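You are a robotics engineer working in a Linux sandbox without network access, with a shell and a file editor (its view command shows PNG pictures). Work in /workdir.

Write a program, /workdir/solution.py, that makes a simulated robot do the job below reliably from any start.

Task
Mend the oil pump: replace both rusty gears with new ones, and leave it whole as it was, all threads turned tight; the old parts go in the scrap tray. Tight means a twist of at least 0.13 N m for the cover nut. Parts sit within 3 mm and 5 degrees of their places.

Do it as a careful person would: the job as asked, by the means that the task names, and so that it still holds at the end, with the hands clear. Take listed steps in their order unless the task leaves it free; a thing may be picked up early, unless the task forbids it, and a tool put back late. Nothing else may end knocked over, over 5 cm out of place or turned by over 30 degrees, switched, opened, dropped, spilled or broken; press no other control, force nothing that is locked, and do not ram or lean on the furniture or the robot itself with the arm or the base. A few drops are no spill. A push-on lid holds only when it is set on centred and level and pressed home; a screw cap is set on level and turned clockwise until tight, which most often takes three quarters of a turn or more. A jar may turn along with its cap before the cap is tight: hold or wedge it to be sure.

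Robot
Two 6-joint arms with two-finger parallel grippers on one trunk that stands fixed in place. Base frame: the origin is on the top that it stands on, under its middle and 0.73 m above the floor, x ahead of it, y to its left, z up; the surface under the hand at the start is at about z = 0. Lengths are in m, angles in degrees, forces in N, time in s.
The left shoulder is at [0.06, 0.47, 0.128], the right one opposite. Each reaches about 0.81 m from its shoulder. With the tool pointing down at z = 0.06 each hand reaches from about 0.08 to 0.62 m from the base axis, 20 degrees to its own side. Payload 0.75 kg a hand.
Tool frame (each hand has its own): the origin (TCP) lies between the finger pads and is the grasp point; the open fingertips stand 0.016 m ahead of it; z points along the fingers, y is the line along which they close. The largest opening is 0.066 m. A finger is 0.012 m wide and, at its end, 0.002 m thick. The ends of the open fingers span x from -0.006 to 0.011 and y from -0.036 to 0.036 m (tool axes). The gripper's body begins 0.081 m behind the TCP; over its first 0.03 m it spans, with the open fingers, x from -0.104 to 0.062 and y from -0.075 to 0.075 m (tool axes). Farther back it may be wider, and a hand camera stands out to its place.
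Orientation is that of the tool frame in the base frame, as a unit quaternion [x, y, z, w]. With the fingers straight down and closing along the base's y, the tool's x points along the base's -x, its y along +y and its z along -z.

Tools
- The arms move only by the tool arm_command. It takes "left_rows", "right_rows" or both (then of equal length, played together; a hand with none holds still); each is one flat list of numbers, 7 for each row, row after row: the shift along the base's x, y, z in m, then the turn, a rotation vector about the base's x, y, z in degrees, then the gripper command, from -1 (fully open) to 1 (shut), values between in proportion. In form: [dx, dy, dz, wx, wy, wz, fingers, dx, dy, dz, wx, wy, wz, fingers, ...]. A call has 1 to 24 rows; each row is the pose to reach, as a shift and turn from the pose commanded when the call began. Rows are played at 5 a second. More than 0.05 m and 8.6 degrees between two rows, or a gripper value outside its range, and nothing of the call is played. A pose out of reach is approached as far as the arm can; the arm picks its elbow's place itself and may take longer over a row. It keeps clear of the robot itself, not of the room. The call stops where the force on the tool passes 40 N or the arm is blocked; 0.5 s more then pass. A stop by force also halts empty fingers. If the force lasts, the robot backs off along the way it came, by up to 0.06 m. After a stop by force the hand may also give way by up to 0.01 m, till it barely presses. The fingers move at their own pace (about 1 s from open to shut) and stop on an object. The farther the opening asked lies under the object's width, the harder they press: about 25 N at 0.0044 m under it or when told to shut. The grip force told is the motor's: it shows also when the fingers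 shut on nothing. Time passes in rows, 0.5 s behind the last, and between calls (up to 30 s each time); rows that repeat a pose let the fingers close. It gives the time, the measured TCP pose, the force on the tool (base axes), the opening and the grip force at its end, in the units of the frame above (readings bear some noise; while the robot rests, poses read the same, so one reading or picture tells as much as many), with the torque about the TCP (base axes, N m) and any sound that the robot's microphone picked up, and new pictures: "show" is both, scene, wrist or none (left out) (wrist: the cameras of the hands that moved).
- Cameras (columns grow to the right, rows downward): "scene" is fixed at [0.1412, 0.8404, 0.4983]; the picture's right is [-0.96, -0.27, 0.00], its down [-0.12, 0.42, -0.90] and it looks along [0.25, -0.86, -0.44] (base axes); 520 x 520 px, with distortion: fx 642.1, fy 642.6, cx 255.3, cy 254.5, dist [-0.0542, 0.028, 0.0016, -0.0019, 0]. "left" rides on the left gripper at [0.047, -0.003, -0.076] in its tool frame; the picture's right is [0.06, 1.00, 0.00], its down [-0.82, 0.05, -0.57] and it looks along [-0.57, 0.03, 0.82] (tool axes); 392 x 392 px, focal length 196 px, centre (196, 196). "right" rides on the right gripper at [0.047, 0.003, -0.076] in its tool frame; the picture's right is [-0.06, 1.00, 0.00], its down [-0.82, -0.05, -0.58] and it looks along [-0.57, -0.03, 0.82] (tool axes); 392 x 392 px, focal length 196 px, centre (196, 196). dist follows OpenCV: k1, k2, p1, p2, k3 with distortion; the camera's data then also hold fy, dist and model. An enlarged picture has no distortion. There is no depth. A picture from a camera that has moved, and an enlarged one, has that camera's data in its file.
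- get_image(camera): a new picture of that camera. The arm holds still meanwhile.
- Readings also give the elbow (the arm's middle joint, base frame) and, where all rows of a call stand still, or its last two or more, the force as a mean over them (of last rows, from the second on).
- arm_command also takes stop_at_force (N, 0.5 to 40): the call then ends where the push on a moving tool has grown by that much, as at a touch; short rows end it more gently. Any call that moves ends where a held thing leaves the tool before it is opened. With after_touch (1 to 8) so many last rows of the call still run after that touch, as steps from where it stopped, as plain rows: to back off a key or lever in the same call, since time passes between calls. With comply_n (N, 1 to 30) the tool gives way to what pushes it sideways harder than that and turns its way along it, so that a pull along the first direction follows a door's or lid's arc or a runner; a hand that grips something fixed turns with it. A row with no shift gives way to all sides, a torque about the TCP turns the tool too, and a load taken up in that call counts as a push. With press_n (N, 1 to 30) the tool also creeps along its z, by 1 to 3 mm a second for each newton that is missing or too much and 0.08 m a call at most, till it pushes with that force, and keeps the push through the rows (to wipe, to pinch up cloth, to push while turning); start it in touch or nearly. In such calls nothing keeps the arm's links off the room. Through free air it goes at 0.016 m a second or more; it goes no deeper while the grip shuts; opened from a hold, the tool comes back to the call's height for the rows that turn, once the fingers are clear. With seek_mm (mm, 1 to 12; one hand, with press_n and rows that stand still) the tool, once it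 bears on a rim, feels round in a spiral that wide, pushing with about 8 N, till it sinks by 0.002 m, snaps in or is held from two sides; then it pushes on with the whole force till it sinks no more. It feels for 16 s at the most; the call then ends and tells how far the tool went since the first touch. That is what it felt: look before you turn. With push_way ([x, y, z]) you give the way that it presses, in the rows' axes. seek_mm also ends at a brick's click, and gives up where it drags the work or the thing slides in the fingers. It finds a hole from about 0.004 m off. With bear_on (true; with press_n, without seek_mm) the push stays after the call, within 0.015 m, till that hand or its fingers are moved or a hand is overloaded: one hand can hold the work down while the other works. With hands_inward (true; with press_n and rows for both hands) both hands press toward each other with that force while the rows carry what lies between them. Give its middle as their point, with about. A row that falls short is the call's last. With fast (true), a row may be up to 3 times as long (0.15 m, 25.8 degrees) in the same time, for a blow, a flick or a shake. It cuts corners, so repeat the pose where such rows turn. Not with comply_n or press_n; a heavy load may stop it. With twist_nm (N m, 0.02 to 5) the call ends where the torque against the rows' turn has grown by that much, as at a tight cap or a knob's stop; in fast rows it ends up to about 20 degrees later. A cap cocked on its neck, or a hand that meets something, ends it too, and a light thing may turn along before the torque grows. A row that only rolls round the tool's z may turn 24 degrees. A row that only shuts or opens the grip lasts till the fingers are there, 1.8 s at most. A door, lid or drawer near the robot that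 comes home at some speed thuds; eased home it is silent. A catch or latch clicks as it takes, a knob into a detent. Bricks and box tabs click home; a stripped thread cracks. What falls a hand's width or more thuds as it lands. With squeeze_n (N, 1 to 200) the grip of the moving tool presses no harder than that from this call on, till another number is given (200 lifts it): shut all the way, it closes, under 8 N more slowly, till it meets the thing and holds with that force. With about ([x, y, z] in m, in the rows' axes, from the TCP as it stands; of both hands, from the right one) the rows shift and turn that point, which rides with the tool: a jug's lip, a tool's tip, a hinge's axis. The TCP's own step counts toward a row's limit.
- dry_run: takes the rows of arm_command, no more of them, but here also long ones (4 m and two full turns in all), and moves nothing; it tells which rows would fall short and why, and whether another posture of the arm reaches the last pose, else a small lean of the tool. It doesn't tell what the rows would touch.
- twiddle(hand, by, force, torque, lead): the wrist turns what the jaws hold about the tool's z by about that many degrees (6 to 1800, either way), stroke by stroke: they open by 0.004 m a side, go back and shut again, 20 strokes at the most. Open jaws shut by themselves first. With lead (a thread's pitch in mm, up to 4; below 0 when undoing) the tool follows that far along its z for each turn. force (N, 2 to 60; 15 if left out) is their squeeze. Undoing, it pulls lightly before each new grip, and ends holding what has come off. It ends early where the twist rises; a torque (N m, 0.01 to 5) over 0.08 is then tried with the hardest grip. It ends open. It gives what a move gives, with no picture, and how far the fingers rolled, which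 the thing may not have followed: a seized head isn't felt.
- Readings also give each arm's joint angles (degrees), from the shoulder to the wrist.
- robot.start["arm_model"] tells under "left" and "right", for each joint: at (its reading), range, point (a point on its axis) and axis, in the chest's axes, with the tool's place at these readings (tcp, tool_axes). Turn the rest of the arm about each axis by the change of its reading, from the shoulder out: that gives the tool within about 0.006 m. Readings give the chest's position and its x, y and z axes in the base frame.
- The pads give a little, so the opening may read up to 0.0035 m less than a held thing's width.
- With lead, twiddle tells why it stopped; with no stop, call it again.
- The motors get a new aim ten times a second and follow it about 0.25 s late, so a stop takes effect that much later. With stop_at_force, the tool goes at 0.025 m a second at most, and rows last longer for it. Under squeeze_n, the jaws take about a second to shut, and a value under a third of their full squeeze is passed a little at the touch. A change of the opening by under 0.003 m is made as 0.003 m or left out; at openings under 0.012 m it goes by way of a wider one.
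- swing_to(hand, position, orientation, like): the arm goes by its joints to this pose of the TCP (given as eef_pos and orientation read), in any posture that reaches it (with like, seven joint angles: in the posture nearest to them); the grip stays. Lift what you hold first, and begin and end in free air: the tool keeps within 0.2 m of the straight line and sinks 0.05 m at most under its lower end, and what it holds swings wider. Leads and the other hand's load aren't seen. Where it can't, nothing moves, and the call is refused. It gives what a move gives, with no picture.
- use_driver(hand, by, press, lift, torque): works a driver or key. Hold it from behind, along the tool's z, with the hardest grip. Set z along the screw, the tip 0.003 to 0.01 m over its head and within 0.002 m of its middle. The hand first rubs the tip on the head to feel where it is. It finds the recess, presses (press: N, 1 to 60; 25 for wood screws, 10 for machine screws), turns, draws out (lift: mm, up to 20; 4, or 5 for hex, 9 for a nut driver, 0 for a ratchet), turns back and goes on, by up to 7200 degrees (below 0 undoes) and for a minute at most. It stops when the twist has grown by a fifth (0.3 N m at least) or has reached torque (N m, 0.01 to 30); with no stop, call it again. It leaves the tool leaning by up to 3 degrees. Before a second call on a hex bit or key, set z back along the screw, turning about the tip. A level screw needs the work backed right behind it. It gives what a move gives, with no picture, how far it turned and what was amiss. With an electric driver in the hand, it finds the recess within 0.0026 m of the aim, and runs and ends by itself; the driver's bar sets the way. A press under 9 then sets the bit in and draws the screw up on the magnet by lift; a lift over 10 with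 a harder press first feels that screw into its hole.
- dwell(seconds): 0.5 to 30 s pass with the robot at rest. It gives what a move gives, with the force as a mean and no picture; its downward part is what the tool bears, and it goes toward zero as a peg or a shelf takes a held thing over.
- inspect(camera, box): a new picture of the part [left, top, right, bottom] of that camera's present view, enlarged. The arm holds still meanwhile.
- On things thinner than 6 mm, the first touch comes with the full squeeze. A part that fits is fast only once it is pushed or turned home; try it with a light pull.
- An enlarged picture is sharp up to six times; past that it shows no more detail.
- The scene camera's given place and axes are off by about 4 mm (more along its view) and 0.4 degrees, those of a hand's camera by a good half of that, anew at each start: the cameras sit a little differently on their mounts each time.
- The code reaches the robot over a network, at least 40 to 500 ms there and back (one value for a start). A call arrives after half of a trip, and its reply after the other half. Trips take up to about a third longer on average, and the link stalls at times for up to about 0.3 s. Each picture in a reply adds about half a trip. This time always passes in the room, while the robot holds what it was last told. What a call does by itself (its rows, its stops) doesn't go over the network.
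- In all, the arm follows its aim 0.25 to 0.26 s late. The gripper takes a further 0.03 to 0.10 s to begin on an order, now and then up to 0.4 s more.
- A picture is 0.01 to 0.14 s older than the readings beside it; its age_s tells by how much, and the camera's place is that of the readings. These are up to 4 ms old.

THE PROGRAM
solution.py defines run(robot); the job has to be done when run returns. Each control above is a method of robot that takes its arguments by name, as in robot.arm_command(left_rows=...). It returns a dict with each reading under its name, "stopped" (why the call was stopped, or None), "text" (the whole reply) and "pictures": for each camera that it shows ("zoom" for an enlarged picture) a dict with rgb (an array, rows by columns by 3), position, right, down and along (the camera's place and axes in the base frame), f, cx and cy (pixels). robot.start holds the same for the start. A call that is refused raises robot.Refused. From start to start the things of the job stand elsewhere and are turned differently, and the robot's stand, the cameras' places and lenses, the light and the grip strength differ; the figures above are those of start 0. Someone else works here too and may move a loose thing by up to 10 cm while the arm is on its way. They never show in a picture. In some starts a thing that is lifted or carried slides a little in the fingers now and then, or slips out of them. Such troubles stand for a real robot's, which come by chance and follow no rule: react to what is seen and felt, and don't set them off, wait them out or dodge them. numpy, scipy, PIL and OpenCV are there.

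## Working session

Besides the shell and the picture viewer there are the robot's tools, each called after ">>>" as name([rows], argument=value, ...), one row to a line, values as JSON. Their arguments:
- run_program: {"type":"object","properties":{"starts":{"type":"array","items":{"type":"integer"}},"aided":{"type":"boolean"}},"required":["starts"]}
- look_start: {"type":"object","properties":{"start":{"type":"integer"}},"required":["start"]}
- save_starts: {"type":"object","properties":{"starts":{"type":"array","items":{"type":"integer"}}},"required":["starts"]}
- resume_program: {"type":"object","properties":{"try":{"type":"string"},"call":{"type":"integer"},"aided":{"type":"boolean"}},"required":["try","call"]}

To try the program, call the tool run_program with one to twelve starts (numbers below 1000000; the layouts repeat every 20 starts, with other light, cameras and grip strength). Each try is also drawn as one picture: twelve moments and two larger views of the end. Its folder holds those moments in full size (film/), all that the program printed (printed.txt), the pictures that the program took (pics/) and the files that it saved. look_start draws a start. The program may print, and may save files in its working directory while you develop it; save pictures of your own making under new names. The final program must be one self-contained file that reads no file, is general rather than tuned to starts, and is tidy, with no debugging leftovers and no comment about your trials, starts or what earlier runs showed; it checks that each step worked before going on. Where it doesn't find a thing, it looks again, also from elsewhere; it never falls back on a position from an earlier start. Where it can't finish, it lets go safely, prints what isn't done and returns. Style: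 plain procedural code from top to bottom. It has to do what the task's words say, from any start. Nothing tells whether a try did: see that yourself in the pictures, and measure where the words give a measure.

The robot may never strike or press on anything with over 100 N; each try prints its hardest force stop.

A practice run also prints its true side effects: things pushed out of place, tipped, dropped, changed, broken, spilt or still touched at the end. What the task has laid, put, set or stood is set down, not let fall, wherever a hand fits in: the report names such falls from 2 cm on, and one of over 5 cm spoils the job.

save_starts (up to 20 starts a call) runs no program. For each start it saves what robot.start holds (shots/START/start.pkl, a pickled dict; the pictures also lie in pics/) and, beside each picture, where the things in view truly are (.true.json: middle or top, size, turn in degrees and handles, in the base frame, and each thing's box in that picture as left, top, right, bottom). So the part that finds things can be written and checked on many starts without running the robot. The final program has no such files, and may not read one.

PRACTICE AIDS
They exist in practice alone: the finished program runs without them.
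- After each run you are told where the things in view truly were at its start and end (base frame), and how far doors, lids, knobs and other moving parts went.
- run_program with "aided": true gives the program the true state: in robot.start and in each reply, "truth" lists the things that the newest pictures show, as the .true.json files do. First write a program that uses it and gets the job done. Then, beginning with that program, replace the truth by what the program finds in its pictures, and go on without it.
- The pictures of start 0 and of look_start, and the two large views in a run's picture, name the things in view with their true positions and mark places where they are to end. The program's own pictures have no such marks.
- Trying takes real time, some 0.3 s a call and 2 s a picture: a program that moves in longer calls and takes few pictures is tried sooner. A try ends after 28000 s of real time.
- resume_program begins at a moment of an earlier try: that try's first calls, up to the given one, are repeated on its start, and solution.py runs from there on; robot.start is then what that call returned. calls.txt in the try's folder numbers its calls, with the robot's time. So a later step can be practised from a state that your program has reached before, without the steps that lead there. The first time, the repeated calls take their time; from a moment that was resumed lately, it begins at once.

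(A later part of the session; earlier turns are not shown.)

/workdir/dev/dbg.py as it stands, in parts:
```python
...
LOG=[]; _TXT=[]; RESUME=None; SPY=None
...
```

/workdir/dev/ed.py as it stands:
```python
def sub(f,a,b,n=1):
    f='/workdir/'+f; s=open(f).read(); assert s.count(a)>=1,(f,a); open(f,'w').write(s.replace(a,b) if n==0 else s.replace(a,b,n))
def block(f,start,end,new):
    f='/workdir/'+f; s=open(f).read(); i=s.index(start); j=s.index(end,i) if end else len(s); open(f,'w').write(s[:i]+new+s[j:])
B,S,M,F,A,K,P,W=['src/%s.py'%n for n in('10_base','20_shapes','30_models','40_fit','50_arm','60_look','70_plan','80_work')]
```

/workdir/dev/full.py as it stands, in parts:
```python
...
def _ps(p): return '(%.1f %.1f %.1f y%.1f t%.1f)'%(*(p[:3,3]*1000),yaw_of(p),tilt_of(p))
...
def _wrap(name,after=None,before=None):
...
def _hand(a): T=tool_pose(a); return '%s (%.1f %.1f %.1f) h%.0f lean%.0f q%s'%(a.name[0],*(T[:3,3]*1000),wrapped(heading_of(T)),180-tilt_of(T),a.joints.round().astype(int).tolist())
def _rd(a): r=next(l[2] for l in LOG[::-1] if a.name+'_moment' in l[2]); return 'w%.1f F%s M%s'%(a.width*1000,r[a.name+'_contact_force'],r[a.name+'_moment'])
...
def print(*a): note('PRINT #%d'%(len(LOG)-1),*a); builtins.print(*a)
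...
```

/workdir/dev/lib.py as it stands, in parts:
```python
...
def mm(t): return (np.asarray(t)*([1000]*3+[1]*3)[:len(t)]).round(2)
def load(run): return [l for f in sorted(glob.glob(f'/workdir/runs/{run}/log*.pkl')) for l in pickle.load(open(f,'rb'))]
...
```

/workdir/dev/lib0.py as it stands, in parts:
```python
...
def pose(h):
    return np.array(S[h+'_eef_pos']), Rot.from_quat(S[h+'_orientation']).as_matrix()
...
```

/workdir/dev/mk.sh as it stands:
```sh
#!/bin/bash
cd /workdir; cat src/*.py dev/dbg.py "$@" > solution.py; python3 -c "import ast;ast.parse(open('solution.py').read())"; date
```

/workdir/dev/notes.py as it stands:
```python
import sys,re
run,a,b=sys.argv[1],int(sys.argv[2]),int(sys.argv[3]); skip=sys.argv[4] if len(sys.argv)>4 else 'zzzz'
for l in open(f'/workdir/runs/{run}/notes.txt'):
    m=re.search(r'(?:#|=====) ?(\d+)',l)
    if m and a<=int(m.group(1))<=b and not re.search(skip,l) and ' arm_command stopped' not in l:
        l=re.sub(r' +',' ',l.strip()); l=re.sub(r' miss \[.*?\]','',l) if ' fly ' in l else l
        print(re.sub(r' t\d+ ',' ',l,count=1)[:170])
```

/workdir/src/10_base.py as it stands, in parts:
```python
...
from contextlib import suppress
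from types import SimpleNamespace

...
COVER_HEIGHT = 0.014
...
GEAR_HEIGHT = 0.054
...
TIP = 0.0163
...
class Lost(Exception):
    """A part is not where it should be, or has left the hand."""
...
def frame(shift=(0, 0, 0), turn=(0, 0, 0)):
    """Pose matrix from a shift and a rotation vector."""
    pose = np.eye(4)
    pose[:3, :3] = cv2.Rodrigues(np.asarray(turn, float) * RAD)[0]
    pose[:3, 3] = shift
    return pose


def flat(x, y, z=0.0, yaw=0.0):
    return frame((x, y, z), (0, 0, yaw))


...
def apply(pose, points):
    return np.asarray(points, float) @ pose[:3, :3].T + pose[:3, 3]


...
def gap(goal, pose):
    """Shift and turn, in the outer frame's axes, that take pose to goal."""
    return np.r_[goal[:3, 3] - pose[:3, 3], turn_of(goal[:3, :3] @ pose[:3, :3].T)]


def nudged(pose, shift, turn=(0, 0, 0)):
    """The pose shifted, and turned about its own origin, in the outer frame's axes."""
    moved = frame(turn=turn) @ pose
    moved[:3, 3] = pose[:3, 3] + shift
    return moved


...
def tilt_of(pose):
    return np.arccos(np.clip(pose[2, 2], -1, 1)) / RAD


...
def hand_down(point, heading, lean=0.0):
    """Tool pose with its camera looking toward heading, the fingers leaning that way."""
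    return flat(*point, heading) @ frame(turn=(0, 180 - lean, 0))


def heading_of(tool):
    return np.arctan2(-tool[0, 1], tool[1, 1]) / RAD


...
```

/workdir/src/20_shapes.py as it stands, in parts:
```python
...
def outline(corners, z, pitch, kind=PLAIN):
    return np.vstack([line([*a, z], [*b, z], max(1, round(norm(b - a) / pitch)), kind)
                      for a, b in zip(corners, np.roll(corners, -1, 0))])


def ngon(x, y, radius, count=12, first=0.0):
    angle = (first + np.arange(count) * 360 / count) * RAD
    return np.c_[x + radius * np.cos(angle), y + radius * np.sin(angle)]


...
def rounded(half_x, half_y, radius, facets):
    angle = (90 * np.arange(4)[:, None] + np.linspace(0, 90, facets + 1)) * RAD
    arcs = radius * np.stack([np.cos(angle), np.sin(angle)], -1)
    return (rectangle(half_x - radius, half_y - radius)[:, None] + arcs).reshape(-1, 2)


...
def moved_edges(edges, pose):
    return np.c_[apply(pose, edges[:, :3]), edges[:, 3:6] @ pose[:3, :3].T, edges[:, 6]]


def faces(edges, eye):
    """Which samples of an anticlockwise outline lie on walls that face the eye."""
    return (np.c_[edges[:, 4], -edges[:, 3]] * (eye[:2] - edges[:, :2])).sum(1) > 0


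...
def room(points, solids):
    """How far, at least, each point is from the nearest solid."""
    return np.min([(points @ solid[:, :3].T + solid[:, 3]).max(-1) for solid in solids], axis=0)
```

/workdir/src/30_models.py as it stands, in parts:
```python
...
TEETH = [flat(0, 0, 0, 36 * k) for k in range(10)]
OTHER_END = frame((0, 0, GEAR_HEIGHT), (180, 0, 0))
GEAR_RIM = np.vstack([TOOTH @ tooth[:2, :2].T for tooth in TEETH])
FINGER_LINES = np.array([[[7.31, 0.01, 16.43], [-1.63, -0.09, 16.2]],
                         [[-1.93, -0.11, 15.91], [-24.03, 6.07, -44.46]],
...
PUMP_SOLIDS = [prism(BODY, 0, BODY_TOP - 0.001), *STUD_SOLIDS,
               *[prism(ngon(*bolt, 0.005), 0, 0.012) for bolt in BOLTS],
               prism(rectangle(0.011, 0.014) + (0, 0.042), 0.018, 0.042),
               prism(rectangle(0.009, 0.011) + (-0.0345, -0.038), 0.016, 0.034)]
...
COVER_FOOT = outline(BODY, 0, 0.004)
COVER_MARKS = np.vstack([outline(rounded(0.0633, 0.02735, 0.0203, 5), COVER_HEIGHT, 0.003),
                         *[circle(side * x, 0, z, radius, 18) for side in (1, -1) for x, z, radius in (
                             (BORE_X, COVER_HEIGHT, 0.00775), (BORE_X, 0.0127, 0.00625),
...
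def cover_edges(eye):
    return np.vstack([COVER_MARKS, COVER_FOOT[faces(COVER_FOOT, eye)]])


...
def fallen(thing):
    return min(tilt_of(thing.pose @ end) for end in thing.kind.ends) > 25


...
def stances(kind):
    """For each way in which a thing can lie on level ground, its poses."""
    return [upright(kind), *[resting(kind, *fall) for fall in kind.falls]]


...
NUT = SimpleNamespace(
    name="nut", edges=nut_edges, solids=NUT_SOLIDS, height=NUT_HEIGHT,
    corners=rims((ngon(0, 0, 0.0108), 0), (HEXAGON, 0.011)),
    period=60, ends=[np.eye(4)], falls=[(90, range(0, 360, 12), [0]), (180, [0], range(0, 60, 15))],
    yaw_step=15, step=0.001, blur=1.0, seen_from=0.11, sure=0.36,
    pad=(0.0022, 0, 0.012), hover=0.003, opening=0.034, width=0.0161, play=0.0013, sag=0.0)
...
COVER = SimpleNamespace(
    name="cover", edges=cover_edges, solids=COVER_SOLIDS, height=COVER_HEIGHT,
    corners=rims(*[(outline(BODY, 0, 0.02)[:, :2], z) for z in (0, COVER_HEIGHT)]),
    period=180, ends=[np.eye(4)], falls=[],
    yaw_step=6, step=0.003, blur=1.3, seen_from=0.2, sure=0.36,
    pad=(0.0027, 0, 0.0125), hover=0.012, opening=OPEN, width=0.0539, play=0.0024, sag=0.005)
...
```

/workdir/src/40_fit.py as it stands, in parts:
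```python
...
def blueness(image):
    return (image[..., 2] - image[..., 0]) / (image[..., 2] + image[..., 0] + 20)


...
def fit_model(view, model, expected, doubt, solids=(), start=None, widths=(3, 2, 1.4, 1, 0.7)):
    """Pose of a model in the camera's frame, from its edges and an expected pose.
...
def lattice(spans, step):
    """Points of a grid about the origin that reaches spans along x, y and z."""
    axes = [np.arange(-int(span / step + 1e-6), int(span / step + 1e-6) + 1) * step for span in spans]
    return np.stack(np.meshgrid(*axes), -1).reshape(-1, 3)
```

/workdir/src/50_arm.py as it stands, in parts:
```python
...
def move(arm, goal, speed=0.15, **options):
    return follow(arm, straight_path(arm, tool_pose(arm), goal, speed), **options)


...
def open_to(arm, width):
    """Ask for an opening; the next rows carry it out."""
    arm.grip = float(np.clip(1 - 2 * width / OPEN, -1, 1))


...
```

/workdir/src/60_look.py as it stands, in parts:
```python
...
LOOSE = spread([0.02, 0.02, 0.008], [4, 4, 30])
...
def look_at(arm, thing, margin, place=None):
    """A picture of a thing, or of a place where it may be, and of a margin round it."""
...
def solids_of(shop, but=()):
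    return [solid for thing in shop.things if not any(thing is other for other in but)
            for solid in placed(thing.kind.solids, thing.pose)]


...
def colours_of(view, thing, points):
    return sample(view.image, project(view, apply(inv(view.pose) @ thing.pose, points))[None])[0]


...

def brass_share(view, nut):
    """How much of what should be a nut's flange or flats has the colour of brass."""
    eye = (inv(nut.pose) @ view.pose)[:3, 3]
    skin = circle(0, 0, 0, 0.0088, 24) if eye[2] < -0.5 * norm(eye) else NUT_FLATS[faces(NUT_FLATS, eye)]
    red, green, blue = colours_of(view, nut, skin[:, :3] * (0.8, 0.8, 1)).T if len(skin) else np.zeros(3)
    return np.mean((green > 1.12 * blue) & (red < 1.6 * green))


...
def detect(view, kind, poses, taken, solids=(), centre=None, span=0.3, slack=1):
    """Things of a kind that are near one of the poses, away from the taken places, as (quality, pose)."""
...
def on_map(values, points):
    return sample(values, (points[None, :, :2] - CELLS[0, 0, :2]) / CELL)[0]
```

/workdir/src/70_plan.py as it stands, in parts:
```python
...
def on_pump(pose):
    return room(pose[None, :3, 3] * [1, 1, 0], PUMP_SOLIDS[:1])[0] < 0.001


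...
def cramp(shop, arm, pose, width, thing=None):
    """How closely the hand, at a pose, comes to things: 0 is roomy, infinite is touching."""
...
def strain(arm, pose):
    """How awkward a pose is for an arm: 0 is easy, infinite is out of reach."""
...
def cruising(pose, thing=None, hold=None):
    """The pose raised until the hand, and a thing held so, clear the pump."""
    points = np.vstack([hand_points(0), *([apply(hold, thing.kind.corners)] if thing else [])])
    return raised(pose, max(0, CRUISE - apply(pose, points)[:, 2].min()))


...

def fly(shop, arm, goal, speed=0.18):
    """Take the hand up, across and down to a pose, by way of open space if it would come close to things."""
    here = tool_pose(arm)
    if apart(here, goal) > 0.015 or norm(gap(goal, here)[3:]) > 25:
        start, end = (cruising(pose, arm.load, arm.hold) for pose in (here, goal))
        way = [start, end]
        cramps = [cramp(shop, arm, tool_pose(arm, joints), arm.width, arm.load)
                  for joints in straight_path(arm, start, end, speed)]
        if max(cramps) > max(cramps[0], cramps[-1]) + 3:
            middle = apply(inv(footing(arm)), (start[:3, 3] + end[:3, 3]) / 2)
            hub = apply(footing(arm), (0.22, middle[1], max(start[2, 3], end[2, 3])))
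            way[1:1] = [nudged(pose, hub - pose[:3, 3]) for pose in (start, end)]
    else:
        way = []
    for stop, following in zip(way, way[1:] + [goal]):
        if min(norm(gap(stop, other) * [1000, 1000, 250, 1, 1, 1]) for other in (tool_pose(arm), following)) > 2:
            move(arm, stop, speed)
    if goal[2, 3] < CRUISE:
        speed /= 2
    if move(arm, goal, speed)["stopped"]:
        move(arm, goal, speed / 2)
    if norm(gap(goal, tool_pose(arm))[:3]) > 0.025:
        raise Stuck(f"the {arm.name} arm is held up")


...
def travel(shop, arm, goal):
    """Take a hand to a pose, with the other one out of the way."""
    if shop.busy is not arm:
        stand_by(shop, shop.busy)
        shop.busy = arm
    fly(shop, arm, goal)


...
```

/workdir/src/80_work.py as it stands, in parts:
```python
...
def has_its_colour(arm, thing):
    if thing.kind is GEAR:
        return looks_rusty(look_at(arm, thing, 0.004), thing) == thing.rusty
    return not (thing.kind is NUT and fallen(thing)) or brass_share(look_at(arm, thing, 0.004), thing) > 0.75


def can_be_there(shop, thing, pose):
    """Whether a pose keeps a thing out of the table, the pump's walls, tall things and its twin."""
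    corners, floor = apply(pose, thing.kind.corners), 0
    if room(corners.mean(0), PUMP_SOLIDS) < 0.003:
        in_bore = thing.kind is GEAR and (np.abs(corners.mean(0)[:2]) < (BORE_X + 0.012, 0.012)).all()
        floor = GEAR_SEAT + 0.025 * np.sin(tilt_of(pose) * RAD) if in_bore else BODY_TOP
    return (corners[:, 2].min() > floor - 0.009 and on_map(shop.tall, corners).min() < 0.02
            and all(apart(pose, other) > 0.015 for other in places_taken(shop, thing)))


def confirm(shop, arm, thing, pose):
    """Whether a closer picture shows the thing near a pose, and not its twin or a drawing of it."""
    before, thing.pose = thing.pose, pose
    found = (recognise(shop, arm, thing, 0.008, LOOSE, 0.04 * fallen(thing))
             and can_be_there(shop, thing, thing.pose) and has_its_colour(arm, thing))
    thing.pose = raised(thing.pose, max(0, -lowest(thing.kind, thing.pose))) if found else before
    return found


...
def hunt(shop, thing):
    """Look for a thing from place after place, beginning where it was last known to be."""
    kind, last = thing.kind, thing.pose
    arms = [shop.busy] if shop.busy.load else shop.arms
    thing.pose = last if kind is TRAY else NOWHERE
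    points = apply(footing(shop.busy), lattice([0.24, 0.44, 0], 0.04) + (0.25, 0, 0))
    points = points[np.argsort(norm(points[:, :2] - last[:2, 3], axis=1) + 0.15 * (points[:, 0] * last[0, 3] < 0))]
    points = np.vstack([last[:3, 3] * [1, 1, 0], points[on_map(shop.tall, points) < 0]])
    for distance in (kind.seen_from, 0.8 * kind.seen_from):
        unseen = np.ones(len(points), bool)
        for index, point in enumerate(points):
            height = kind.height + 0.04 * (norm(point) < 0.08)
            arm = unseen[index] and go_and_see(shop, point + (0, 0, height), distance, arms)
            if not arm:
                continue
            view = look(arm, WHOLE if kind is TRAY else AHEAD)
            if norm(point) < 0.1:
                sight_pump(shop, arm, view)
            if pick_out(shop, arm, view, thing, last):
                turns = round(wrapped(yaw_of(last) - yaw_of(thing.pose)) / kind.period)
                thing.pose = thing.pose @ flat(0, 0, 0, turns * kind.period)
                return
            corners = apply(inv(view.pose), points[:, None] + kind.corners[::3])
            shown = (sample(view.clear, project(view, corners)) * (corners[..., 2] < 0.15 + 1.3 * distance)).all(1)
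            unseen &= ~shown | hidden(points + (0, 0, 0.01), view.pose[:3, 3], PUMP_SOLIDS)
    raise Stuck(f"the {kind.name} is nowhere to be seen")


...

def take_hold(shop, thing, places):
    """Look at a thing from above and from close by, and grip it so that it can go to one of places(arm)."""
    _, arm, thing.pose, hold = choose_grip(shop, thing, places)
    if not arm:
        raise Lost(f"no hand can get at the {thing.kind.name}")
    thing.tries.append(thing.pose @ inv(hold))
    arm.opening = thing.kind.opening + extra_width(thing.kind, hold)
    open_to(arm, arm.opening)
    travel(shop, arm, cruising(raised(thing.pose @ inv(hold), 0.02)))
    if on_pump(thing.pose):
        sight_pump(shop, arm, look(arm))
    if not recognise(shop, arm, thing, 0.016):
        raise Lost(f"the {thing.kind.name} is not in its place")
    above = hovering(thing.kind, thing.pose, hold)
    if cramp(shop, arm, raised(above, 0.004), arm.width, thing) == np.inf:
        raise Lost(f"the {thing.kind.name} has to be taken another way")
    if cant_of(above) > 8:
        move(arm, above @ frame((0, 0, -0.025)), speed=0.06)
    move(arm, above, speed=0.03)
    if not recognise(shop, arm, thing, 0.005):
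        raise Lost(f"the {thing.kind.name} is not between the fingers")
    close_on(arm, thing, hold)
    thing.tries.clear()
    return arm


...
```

```bash
cd /workdir && python3 - <<'P'
import sys; sys.path.insert(0,'dev')
from ed import *
sub(M,'''COVER_MARKS = np.vstack([outline(rounded(0.0633, 0.02735, 0.0203, 5), COVER_HEIGHT, 0.003),
''','''COVER_RIM = outline(rounded(0.0633, 0.02735, 0.0203, 5), COVER_HEIGHT, 0.003)
COVER_MARKS = np.vstack([COVER_RIM,
''')
sub(M,'''OTHER_END = frame((0, 0, GEAR_HEIGHT), (180, 0, 0))
''','''OTHER_END = frame((0, 0, GEAR_HEIGHT), (180, 0, 0))
OTHER_FACE = frame((0, 0, COVER_HEIGHT), (180, 0, 0))
''')
sub(M,'''    return np.vstack([COVER_MARKS, COVER_FOOT[faces(COVER_FOOT, eye)]])
''','''    if eye[2] < 0:
        return moved_edges(cover_edges(apply(OTHER_FACE, eye)), OTHER_FACE)
    rise = (eye[2] - COVER_HEIGHT) / norm(eye)
    top = COVER_MARKS if rise > 0.25 else COVER_RIM[faces(COVER_RIM, eye) | (rise > 0.04)]
    return np.vstack([top, COVER_FOOT[faces(COVER_FOOT, eye)]])
''')
sub(M,'''    period=180, ends=[np.eye(4)], falls=[],
    yaw_step=6, step=0.003''','''    period=180, ends=[np.eye(4)], falls=[(90, range(0, 180, 5), [90])],
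    yaw_step=6, step=0.003''')
sub(K,'''def brass_share(''','''def looks_grey(view, cover):
    return np.percentile(np.abs(blueness(colours_of(view, cover, COVER.corners * (0.8, 0.8, 1)))), 70) < 0.14


def brass_share(''')
sub(W,'''    return not (thing.kind is NUT and fallen(thing)) or brass_share(look_at(arm, thing, 0.004), thing) > 0.75
''','''    if not fallen(thing):
        return True
    view = look_at(arm, thing, 0.004)
    return brass_share(view, thing) > 0.75 if thing.kind is NUT else looks_grey(view, thing)
''')
sub(P,'''def fly(shop''','''def choose_sweep(shop, thing):
    """How shut fingertips best push a thing toward open table, as cost, arm and the poses from and to."""
    corners, solids, options = apply(thing.pose, thing.kind.corners), PUMP_SOLIDS + solids_of(shop, [thing]), []
    middle = corners.mean(0)
    for way in np.c_[ngon(0, 0, 1, 12), np.zeros(12)]:
        behind, moved = ((corners - middle) @ way).min(), corners + 0.035 * way
        crowding = max(on_map(shop.clutter, moved).mean(), -room(moved, solids).min(), -0.02)
        least = 100 * crowding - 80 * behind + way @ thing.pose[:3, 2]
        for heading, lean in lattice([157, 25, 0], 1)[:0] if False else [(h, l) for h in range(0, 360, 45) for l in (0, 25)]:
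            start, end = (hand_down(middle + (behind + along) * way, heading, lean) @ frame((0, 0, -TIP))
                          for along in (-0.012 - 0.4 * middle[2], 0.028))
            options += [(least + lean / 15 + strain(arm, cruising(start)) + strain(arm, end)
                         + cramp(shop, arm, start, 0) + cramp(shop, arm, end, 0, thing), arm, start, end)
                        for arm in shop.arms]
    return min(options, key=lambda option: option[0])


def fly(shop'''.replace("for heading, lean in lattice([157, 25, 0], 1)[:0] if False else [(h, l) for h in range(0, 360, 45) for l in (0, 25)]:","for heading, lean in product(range(0, 360, 45), (0, 25)):"))
sub(B,'''from types import''','''from itertools import product
from types import''')
sub(W,'''def take_hold(''','''def shove(shop, thing):
    """Push a thing that lies out of the fingers' reach a little aside; a cover on its edge tips over."""
    cost, arm, start, end = choose_sweep(shop, thing)
    if cost < np.inf and not on_pump(thing.pose @ flat(0, 0, thing.kind.height / 2)):
        arm.opening = 0
        open_to(arm, 0)
        travel(shop, arm, start)
        move(arm, end, speed=0.025)
        thing.pose = nudged(thing.pose, 0.7 * gap(end, start)[:3])


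def take_hold(''')
sub(W,'''    if not arm:
        raise Lost(f"no hand''','''    if not arm:
        shove(shop, thing)
        raise Lost(f"no hand''')
sub(W,'''                thing.pose = thing.pose @ flat(0, 0, 0, turns * kind.period)
''','''                thing.pose = thing.pose @ flat(0, 0, 0, turns * kind.period)
                # A cover that has rolled up on its edge has its top turned away from where it fell.
                if kind is COVER and tilt_of(thing.pose) > 70 and gap(last, thing.pose)[:2] @ thing.pose[:2, 2] > 0:
                    thing.pose = thing.pose @ OTHER_FACE
''')
P
dev/final.sh; cat > dev/q5.py <<'P'
import sys; sys.path.insert(0,'dev')
from lib import *
V=pickle.load(open('tmp/v_029_start132.pkl','rb'))
for n in (212,213,215,216,219,220,223,227,228,233,241,242):
    v=V[n]; c=apply(inv(v.P),(0.32,0.337,0.027)); out=[]
    for poses in stances(COVER):
        for q,p in detect(v,COVER,poses,[],PUMP_SOLIDS):
            p2,_,f=fit_model(v,cover_edges,inv(v.pose)@p,LOOSE,v.fingers,None,(3,2,1.4,1)); p2=v.pose@p2
            t=SimpleNamespace(pose=p2)
            out.append('q%.2f f%.2f d%s t%.0f g%.2f'%(q,f,mm(apply(p2,(0,0,.007))-c).round(),tilt_of(p2),np.percentile(np.abs(blueness(colours_of(v,t,COVER.corners*(.8,.8,1)))),70)))
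    print(n,' | '.join(out))
P
python3 dev/q5.py
```

```text
unused ['run']
long []
1827 lines
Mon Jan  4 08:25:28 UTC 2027
212 q0.26 f0.58 d[ 9.  0. -2.] t89 g0.02 | q0.26 f0.58 d[ 9.  0. -2.] t89 g0.02 | q0.25 f0.36 d[284. -28.  27.] t91 g0.02 | q0.20 f0.44 d[171. -23.  56.] t90 g0.01
213 q0.10 f0.31 d[ 290. -177.  -29.] t16 g0.21 | q0.43 f0.75 d[-2. -0. -1.] t89 g0.03 | q0.27 f0.51 d[12. -1.  5.] t89 g0.02 | q0.25 f0.10 d[285. -26. -81.] t89 g0.02 | q0.21 f0.54 d[174. -22.  73.] t89 g0.01
215 q0.48 f0.74 d[-2. -1.  1.] t89 g0.03 | q0.25 f0.55 d[-15.  -1.   5.] t89 g0.03 | q0.25 f0.41 d[231. -32.  -8.] t94 g0.02
216 q0.47 f0.73 d[-2. -1.  1.] t89 g0.03 | q0.24 f0.55 d[-16.  -1.   5.] t89 g0.03 | q0.23 f0.28 d[250. -36. -58.] t95 g0.02
219 q0.23 f0.65 d[-1. -0.  2.] t89 g0.03
220 q0.24 f0.66 d[-1. -1.  3.] t89 g0.03
223 q0.37 f0.68 d[-3. -1.  5.] t89 g0.03 | q0.20 f0.65 d[-4. -1.  7.] t89 g0.03 | q0.18 f0.38 d[218. -32.  -3.] t97 g0.01
227 q0.16 f0.63 d[-4. -1.  0.] t90 g0.04
228 q0.10 f0.61 d[252. 154.  -7.] t79 g0.01
233 
241 q0.12 f0.32 d[-143. -271.    5.] t90 g0.02
242 q0.15 f0.50 d[-141. -264.  -18.] t90 g0.02
```

```bash
cd /workdir && python3 - <<'P'
import sys; sys.path.insert(0,'dev')
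from ed import *
sub(W,'''    corners, floor = apply(pose, thing.kind.corners), 0
''','''    corners, floor = apply(pose, thing.kind.corners), 0
    if on_edge(thing, pose) and on_map(shop.clutter, corners).mean() > -0.008:
        return False
''')
sub(W,'''def can_be_there(''','''def on_edge(thing, pose):
    """Whether this is the cover standing on its edge, as which any two straight lines may pass."""
    return thing.kind is COVER and tilt_of(pose) > 75


def can_be_there(''')
sub(W,"if kind is COVER and tilt_of(thing.pose) > 70 and gap","if on_edge(thing, thing.pose) and gap")
sub(W,"LOOSE, 0.04 * fallen(thing))","LOOSE, 0.16 if on_edge(thing, pose) else 0.04 * fallen(thing))")
sub(W,"if cost < np.inf and not on_pump(thing.pose @","if cost < 20 and not on_pump(thing.pose @")
P
dev/final.sh; cat > dev/res.py <<'P'

def _cf(r,b,s,a,t,p): return '%s %s from %s'%(t.kind.name,r,_ps(p))
_wrap('confirm',_cf)
_wrap('choose_sweep',lambda r,b,s,t:'cost %.1f %s from %s to %s h%.0f'%(r[0],r[1].name,_ps(r[2]),_ps(r[3]),heading_of(r[2])))
_wrap('shove',lambda r,b,s,t:_hand(s.busy)+' '+_rd(s.busy))
_at2=attempt
class _End(Exception): pass
def attempt(*a):
    r=_at2(*a)
    if len(LOG)>RESUME[1]+1: raise _End
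    return r
P
echo "RESUME=('029_start132',212)" > dev/res0.py; dev/mk.sh dev/full.py dev/res.py dev/res0.py; sed -n 209,214p runs/029_start132/calls.txt | cut -c1-100
```

```text
unused ['run']
long []
1834 lines
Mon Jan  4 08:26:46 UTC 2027
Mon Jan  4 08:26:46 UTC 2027
209 416.9 s arm_command
210 417.1 s inspect
211 419.6 s arm_command
212 419.8 s inspect
213 422.4 s inspect
214 432.2 s arm_command
```

>>> resume_program(try="runs/029_start132", call=212, aided=true)

```text
start 132: the program ran to its end; ended at 624 s after 72 calls; force stops 0; side effects: none; picture: runs/030_start132/film.png
truly, at the start (base frame, m): bright gear middle [0.392, -0.255, 0.027], turned 33.0 degrees; bright gear middle [0.137, -0.231, 0.027], turned 40.0 degrees; pump cover middle [0.208, -0.001, 0.059], turned -75.0 degrees; cover nut middle [0.196, 0.047, 0.072], turned -75.0 degrees; cover nut middle [0.221, -0.048, 0.072], turned -75.0 degrees; w scrap top [0.159, 0.266, 0.004], turned -75.0 degrees; leaflet middle [0.488, 0.022, 0.133], turned -69.0 degrees; gear board middle [0.291, -0.237, 0.01], turned -75.0 degrees; scrap tray middle [0.159, 0.266, 0.018], turned -75.0 degrees
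truly, at the end (base frame, m): 
Trying again: the cover slipped out of the fingers.
Trying again: no hand can get at the cover.
Trying again: the cover slipped out of the fingers.
Trying again: no hand can get at the cover.
Traceback (most recent call last):
  File "solution.py", line 1879, in run
    try: experiment(Spy(robot))
         ~~~~~~~~~~^^^^^^^^^^^^
  File "solution.py", line 1935, in experiment
    _run(robot); print('t',SPY.t,'calls',len(LOG))
    ~~~~^^^^^^^
  File "solution.py", line 1828, in run
    attempt(shop, *steps[0][1:])
    ~~~~~~~^^^^^^^^^^^^^^^^^^^^^
  File "solution.py", line 1945, in attempt
    if len(LOG)>RESUME[1]+1: raise _End
                             ^^^^^^^^^^
<run_path>._End
```

```bash
cd /workdir && python3 dev/notes.py 030_start132 212 300 "sight_pump| detect " | grep -v "sight_pump\|detect" | cut -c1-160
```

```text
#214 recognise cover True 0.78 (-299.1 188.3 26.6 y-178.6 t89.8) ERR [-1.7 -0.3 -0.4] y1 tilt 90
#215 confirm cover True from (-291.6 189.0 22.8 y-163.9 t89.5)
#215 hunt cover(-299.1 188.3 27.5 y1.4 t89.8)ERR [-1.7 -0.3 0.5] y1 tilt 90 cpu 14.2
#215 choose_grip NONE
#215 choose_sweep cost -2.2 left from (-299.2 226.3 43.8 y0.0 t180.0) to (-299.2 175.3 43.8 y0.0 t180.0) h-0
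#217 fly l (-299.4 226.2 43.1) h0 lean0 q[23, 4, 122, -1, 55, -46] calls 2
#218 shove l (-299.0 176.9 45.3) h-0 lean0 q[29, -2, 131, -1, 53, -40] w0.0 F[2.4, 0.0, 1.4] M[0.07, 0.16, -0.04]
PRINT #218 Trying again: no hand can get at the cover.
#222 recognise cover False 0.4 (-299.1 152.6 27.5 y1.4 t89.8) ERR [-1.7 -9.1 20.5] y1 tilt 0
#222 confirm cover False from (-299.1 152.6 27.5 y1.4 t89.8)
#223 recognise cover False 0.12 (-299.1 188.3 27.5 y1.4 t89.8) ERR [-1.7 26.6 20.5] y1 tilt 0
#223 confirm cover False from (-299.1 188.3 27.5 y1.4 t89.8)
#224 fly l (-298.9 151.9 212.6) h0 lean0 q[33, -17, 111, -1, 88, -36] calls 1
#227 recognise cover True 0.53 (-298.8 168.2 -0.7 y0.6 t2.0) ERR [-1.4 -0.3 -0.7] y1 tilt 0
#227 confirm cover True from (-298.9 168.2 -1.6 y0.5 t2.8)
#227 hunt cover(-298.8 168.2 1.3 y0.6 t2.0)ERR [-1.4 -0.3 1.3] y1 tilt 0 cpu 14.6
#227 choose_grip cost 0.5 left slant 2
#228 fly l (-295.7 169.1 107.7) h0 lean2 q[30, -8, 124, 1, 68, -40] calls 1
#229 recognise cover True 0.56 (-297.5 168.1 -1.0 y0.4 t0.8) ERR [-0.1 -0.6 -1. ] y0 tilt 0
#231 recognise cover True 0.62 (-296.4 167.9 -1.2 y0.3 t0.8) ERR [ 1. -0.8 -1.2] y0 tilt 0
#232 settle True calls 1 miss [ 0.9 0.5 1. 0.2 -0.2 -0. ]
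#233 take_hold l (-294.7 167.6 17.3) h0 lean1 q[31, 1, 133, 0, 48, -39] w54.0 F[0.7, -0.5, 0.4] M[0.04, 0.03, -0.01] cpu 1.6
# 234 STOPPED stopped in row 9 (left hand): the held thing left the tool; the commanded pose is now the measured one
# 234 arm_command heard: thud
PRINT #235 Trying again: the cover slipped out of the fingers.
#239 recognise cover False 0.02 (-296.3 166.8 101.3 y0.3 t0.8) ERR [-0.4 7.9 81.3] y4 tilt 90
#239 confirm cover False from (-296.3 166.8 101.3 y0.3 t0.8)
#240 recognise cover False 0.02 (-298.8 168.2 1.3 y0.6 t2.0) ERR [ -3. 9.4 -18.7] y5 tilt 90
#240 confirm cover False from (-298.8 168.2 1.3 y0.6 t2.0)
#241 fly l (-297.6 166.4 213.7) h0 lean0 q[31, -15, 109, -1, 88, -38] calls 1
#244 recognise cover False 0.4 (-17.7 162.2 27.0 y-176.9 t93.5) ERR [277.5 10.1 -0.5] y7 tilt 90
#244 confirm cover False from (-17.7 162.2 27.0 y-176.9 t93.5)
#245 recognise cover False 0.48 (-101.3 169.0 28.5 y-175.8 t91.5) ERR [193.9 17. 1.3] y8 tilt 90
#245 confirm cover False from (-101.3 169.0 28.5 y-175.8 t91.5)
#246 recognise cover False 0.51 (-291.8 152.1 26.4 y-177.8 t88.5) ERR [ 4.5 0. -0.5] y6 tilt 90
#246 confirm cover False from (-291.8 152.1 26.4 y-177.8 t88.5)
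#247 fly l (-332.4 162.3 210.2) h0 lean0 q[26, -20, 114, -1, 88, -43] calls 1
#250 recognise cover False 0.4 (-59.0 157.8 27.0 y-177.3 t93.1) ERR [236.2 5.8 -0.4] y7 tilt 90
#250 confirm cover False from (-59.0 157.8 27.0 y-177.3 t93.1)
#251 recognise cover True 0.53 (-298.2 151.7 27.1 y178.0 t89.8) ERR [-1.8 -0.4 0.1] y2 tilt 90
#252 confirm cover True from (-296.1 151.7 25.3 y-176.3 t89.3)
#252 hunt cover(-297.3 165.6 28.1 y-4.9 t90.2)ERR [-1.8 -0.4 1. ] y-1 tilt 90 cpu 34.5
#252 choose_grip NONE
#252 choose_sweep cost -2.1 left from (-297.8 124.7 44.3 y0.0 t180.0) to (-297.8 175.9 44.3 y0.0 t180.0) h45
#254 fly l (-296.0 124.0 43.4) h45 lean0 q[38, -7, 137, -1, 53, 14] calls 2
#255 shove l (-296.6 176.3 44.1) h45 lean0 q[30, -2, 130, -1, 54, 5] w0.0 F[4.5, -1.3, -1.5] M[0.11, 0.14, -0.02]
PRINT #255 Trying again: no hand can get at the cover.
#259 recognise cover False 0.11 (-297.3 201.5 28.1 y-4.9 t90.2) ERR [-3.7 9.1 21. ] y-1 tilt 180
#259 confirm cover False from (-297.3 201.5 28.1 y-4.9 t90.2)
#260 recognise cover False 0.17 (-297.3 165.6 28.1 y-4.9 t90.2) ERR [ -3.7 -26.8 21. ] y-1 tilt 180
#260 confirm cover False from (-297.3 165.6 28.1 y-4.9 t90.2)
#261 fly l (-296.9 203.2 211.9) h30 lean0 q[27, -9, 104, -1, 88, -13] calls 1
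#264 recognise cover True 0.49 (-295.9 185.2 -1.4 y-3.2 t2.2) ERR [-2. -0.5 -1.4] y1 tilt 180
#264 confirm cover True from (-296.0 185.6 -2.2 y-3.2 t4.7)
#264 hunt cover(-295.9 185.2 1.6 y-3.2 t2.2)ERR [-2. -0.5 1.5] y1 tilt 180 cpu 16.6
#264 choose_grip cost 0.5 left slant 2
#265 fly l (-292.6 186.1 106.5) h-3 lean2 q[30, -8, 123, -2, 65, -43] calls 1
#266 recognise cover True 0.57 (-294.1 184.7 -1.3 y-3.3 t0.8) ERR [-0.2 -0.7 -1.3] y1 tilt 180
#268 recognise cover True 0.61 (-293.2 184.3 -1.3 y-3.4 t0.7) ERR [ 0.8 -1. -1.3] y1 tilt 180
#270 settle True calls 2 miss [ 0.3 -0. -0.6 0.2 -0.3 -0.2]
#271 take_hold l (-290.9 184.3 18.8) h-3 lean1 q[29, 4, 130, 0, 50, -44] w54.0 F[-1.0, 0.6, 0.1] M[-0.11, -0.11, 0.02] cpu 1.7
#273 measure_hold True 0.65 change [ 0.2 0.2 0.4 -0.1 -0.2 0. ] (-294.7 183.7 98.8 y-3.5 t0.6) ERR [-0.5 -0.7 -1.2] y0 tilt 180
#273 lift l (-292.2 183.6 119.3) h-3 lean1 q[29, -7, 120, 0, 70, -44] w54.0 F[-1.0, 0.2, -3.0] M[0.01, 0.05, 0.03]
#275 fly l (-208.4 -103.7 43.0) h0 lean1 q[89, 1, 128, 0, 55, 20] calls 2
#276 measure_hold True 0.63 change [ 0. 0.1 -0.2 -0.5 0.2 0. ] (-211.4 -103.6 23.0 y-0.0 t0.8) ERR [ 3.1 -2.7 2. ] y-0 tilt 179
#280 lower above 1.0 calls 3 miss [ 6. -4.5 -1. -0.5 -2.4 0.8] w54.0 F[-0.2, -0.8, 2.6] M[-0.05, 0.22, 0.0]
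#284 recognise cover True 0.56 (-217.3 -98.9 0.1 y-0.3 t0.2) TRUTH none
#284 attempt DONE cpu 94.4
PRINT #284 Traceback (most recent call last):
```

```bash
cd /workdir && python3 - <<'P'
import sys; sys.path.insert(0,'/workdir/dev')
from lib import *
L=load('030_start132')
ims=[cv2.resize(np.clip(L[i][2]['pictures']['zoom']['rgb'][...,::-1]*1.5,0,255).astype(np.uint8),(700,700),interpolation=cv2.INTER_CUBIC) for i in (231,268)]
cv2.imwrite('/workdir/tmp/a.png',np.hstack(ims))
for i in (203,204,205,206,233,234,235): r=L[i][2]; print(i,r['time_s'],r['left_grip_width'],r['left_eef_pos'])
P
for f in $(grep -l "cover slipped" runs/0*/notes.txt); do echo $f $(grep -c "INJECT cover" $f); grep -A40 "cover slipped" $f | grep "hunt cover\|confirm cover True" | head -2 | sed 's/  */ /g' | cut -c1-140; done
```

```text
203 406.2 0.054 [0.2149, 0.1615, 0.1116]
204 408.7 0.054 [0.2832, 0.3133, 0.1133]
205 410.8 0.0 [0.2835, 0.3148, 0.0783]
206 412.6 0.0 [0.2835, 0.3148, 0.0783]
233 504.0 0.054 [0.2955, 0.3315, 0.0175]
234 506.8 0.0 [0.2957, 0.3299, 0.1187]
235 508.5 0.0 [0.2957, 0.3299, 0.1187]
runs/017_start61/notes.txt 0
runs/018_start93/notes.txt 2
#211 t412 confirm cover True from (-44.2 -154.4 -2.4 y133.7 t1.0) 
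#211 t412 hunt cover(-44.1 -154.2 -1.7 y-46.4 t0.9)ERR [ 1.3 -1.6 -1.7] y1 tilt 180 cpu 22.2
runs/018_start94/notes.txt 1
#222 t368 confirm cover True from (0.0 0.0 52.0 y0.0 t0.0) 
runs/018_start97/notes.txt 1
#222 t391 confirm cover True from (0.0 0.0 52.0 y0.0 t0.0) 
runs/018_start98/notes.txt 0
#448 t918 confirm cover True from (111.7 -194.8 0.6 y0.8 t0.4) 
#448 t918 hunt cover(111.7 -195.3 1.1 y0.8 t2.1)ERR [-0.7 -0.5 1.1] y-0 tilt 0 cpu 8.4
runs/023_start134/notes.txt 0
runs/024_start120/notes.txt 2
#197 t357 confirm cover True from (0.0 0.0 52.0 y0.0 t0.0) 
#410 t641 confirm cover True from (-124.0 -119.2 0.1 y-0.4 t0.2) 
runs/024_start132/notes.txt 1
#192 t373 confirm cover True from (0.8 -0.3 40.5 y180.0 t0.7) 
#192 t373 hunt cover(0.1 -0.0 38.6 y0.4 t3.0)ERR [-37.1 99. 30.5] y-62 tilt 166 cpu 26.8
runs/024_start134/notes.txt 1
#337 t573 confirm cover True from (231.8 -146.5 0.4 y0.3 t0.1) 
runs/024_start143/notes.txt 1
#210 t360 confirm cover True from (5.4 -81.5 -0.2 y14.7 t2.3) 
#210 t360 hunt cover(6.0 -80.3 3.5 y14.6 t5.8)ERR [ 1.7 0.2 -0.5] y-0 tilt 6 cpu 27.3
runs/024_start144/notes.txt 1
#432 t797 confirm cover True from (136.3 -65.8 1.5 y10.5 t5.5) 
#432 t797 hunt cover(136.7 -65.5 4.2 y10.4 t7.6)ERR [-0.2 -0.7 0.1] y0 tilt 8 cpu 10.9
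runs/024_start150/notes.txt 2
#197 t342 confirm cover True from (0.0 0.0 52.0 y0.0 t0.0) 
#513 t889 confirm cover True from (154.2 -118.5 0.5 y0.4 t0.2) 
runs/025_start143/notes.txt 1
#225 t373 confirm cover True from (14.5 -91.6 3.3 y30.1 t4.7) 
#225 t373 hunt cover(14.6 -90.0 7.3 y30.4 t11.9)ERR [ 1.7 -0.2 0.1] y-1 tilt 11 cpu 34.0
runs/025_start150/notes.txt 2
#207 t352 confirm cover True from (0.0 0.0 52.0 y0.0 t0.0) 
#691 t1666 confirm cover True from (153.1 -117.9 0.5 y0.1 t0.2) 
runs/025_start155/notes.txt 1
#208 t362 confirm cover True from (0.0 0.0 52.0 y0.0 t0.0) 
runs/025_start157/notes.txt 1
#188 t333 confirm cover True from (0.0 0.0 52.0 y0.0 t0.0) 
runs/027_start143/notes.txt 1
#214 t362 confirm cover True from (13.5 -88.7 8.4 y45.0 t3.6) 
#214 t362 hunt cover(14.1 -89.2 9.5 y45.4 t4.7)ERR [ 0.7 -0.6 -1.5] y0 tilt 4 cpu 26.4
runs/027_start157/notes.txt 2
#202 t354 confirm cover True from (0.0 0.0 52.0 y0.0 t0.0) 
#541 t994 confirm cover True from (78.9 -208.2 0.3 y-0.1 t0.1) 
runs/027_start166/notes.txt 0
#182 t338 confirm cover True from (0.0 0.0 52.0 y0.0 t0.0) 
runs/028_start143/notes.txt 1
#228 t373 confirm cover True from (28.9 -81.8 7.0 y2.8 t4.3) 
#228 t373 hunt cover(29.0 -84.0 8.3 y3.0 t16.8)ERR [ 0.3 -0.1 0. ] y-0 tilt 18 cpu 23.9
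runs/028_start156/notes.txt 0
#200 t357 confirm cover True from (165.8 -90.4 21.2 y0.0 t0.4) 
runs/028_start158/notes.txt 1
#228 t368 confirm cover True from (2.0 -98.8 -2.9 y30.8 t1.1) 
#228 t368 hunt cover(2.1 -98.8 0.7 y30.7 t0.7)TRUTH none cpu 24.2
runs/028_start167/notes.txt 1
#208 t345 confirm cover True from (0.0 0.0 52.0 y0.0 t0.0) 
runs/029_start132/notes.txt 0
runs/029_start160/notes.txt 0
runs/030_start132/notes.txt 0
#215 t420 confirm cover True from (-291.6 189.0 22.8 y-163.9 t89.5) 
#215 t420 hunt cover(-299.1 188.3 27.5 y1.4 t89.8)ERR [-1.7 -0.3 0.5] y1 tilt 90 cpu 14.2
```

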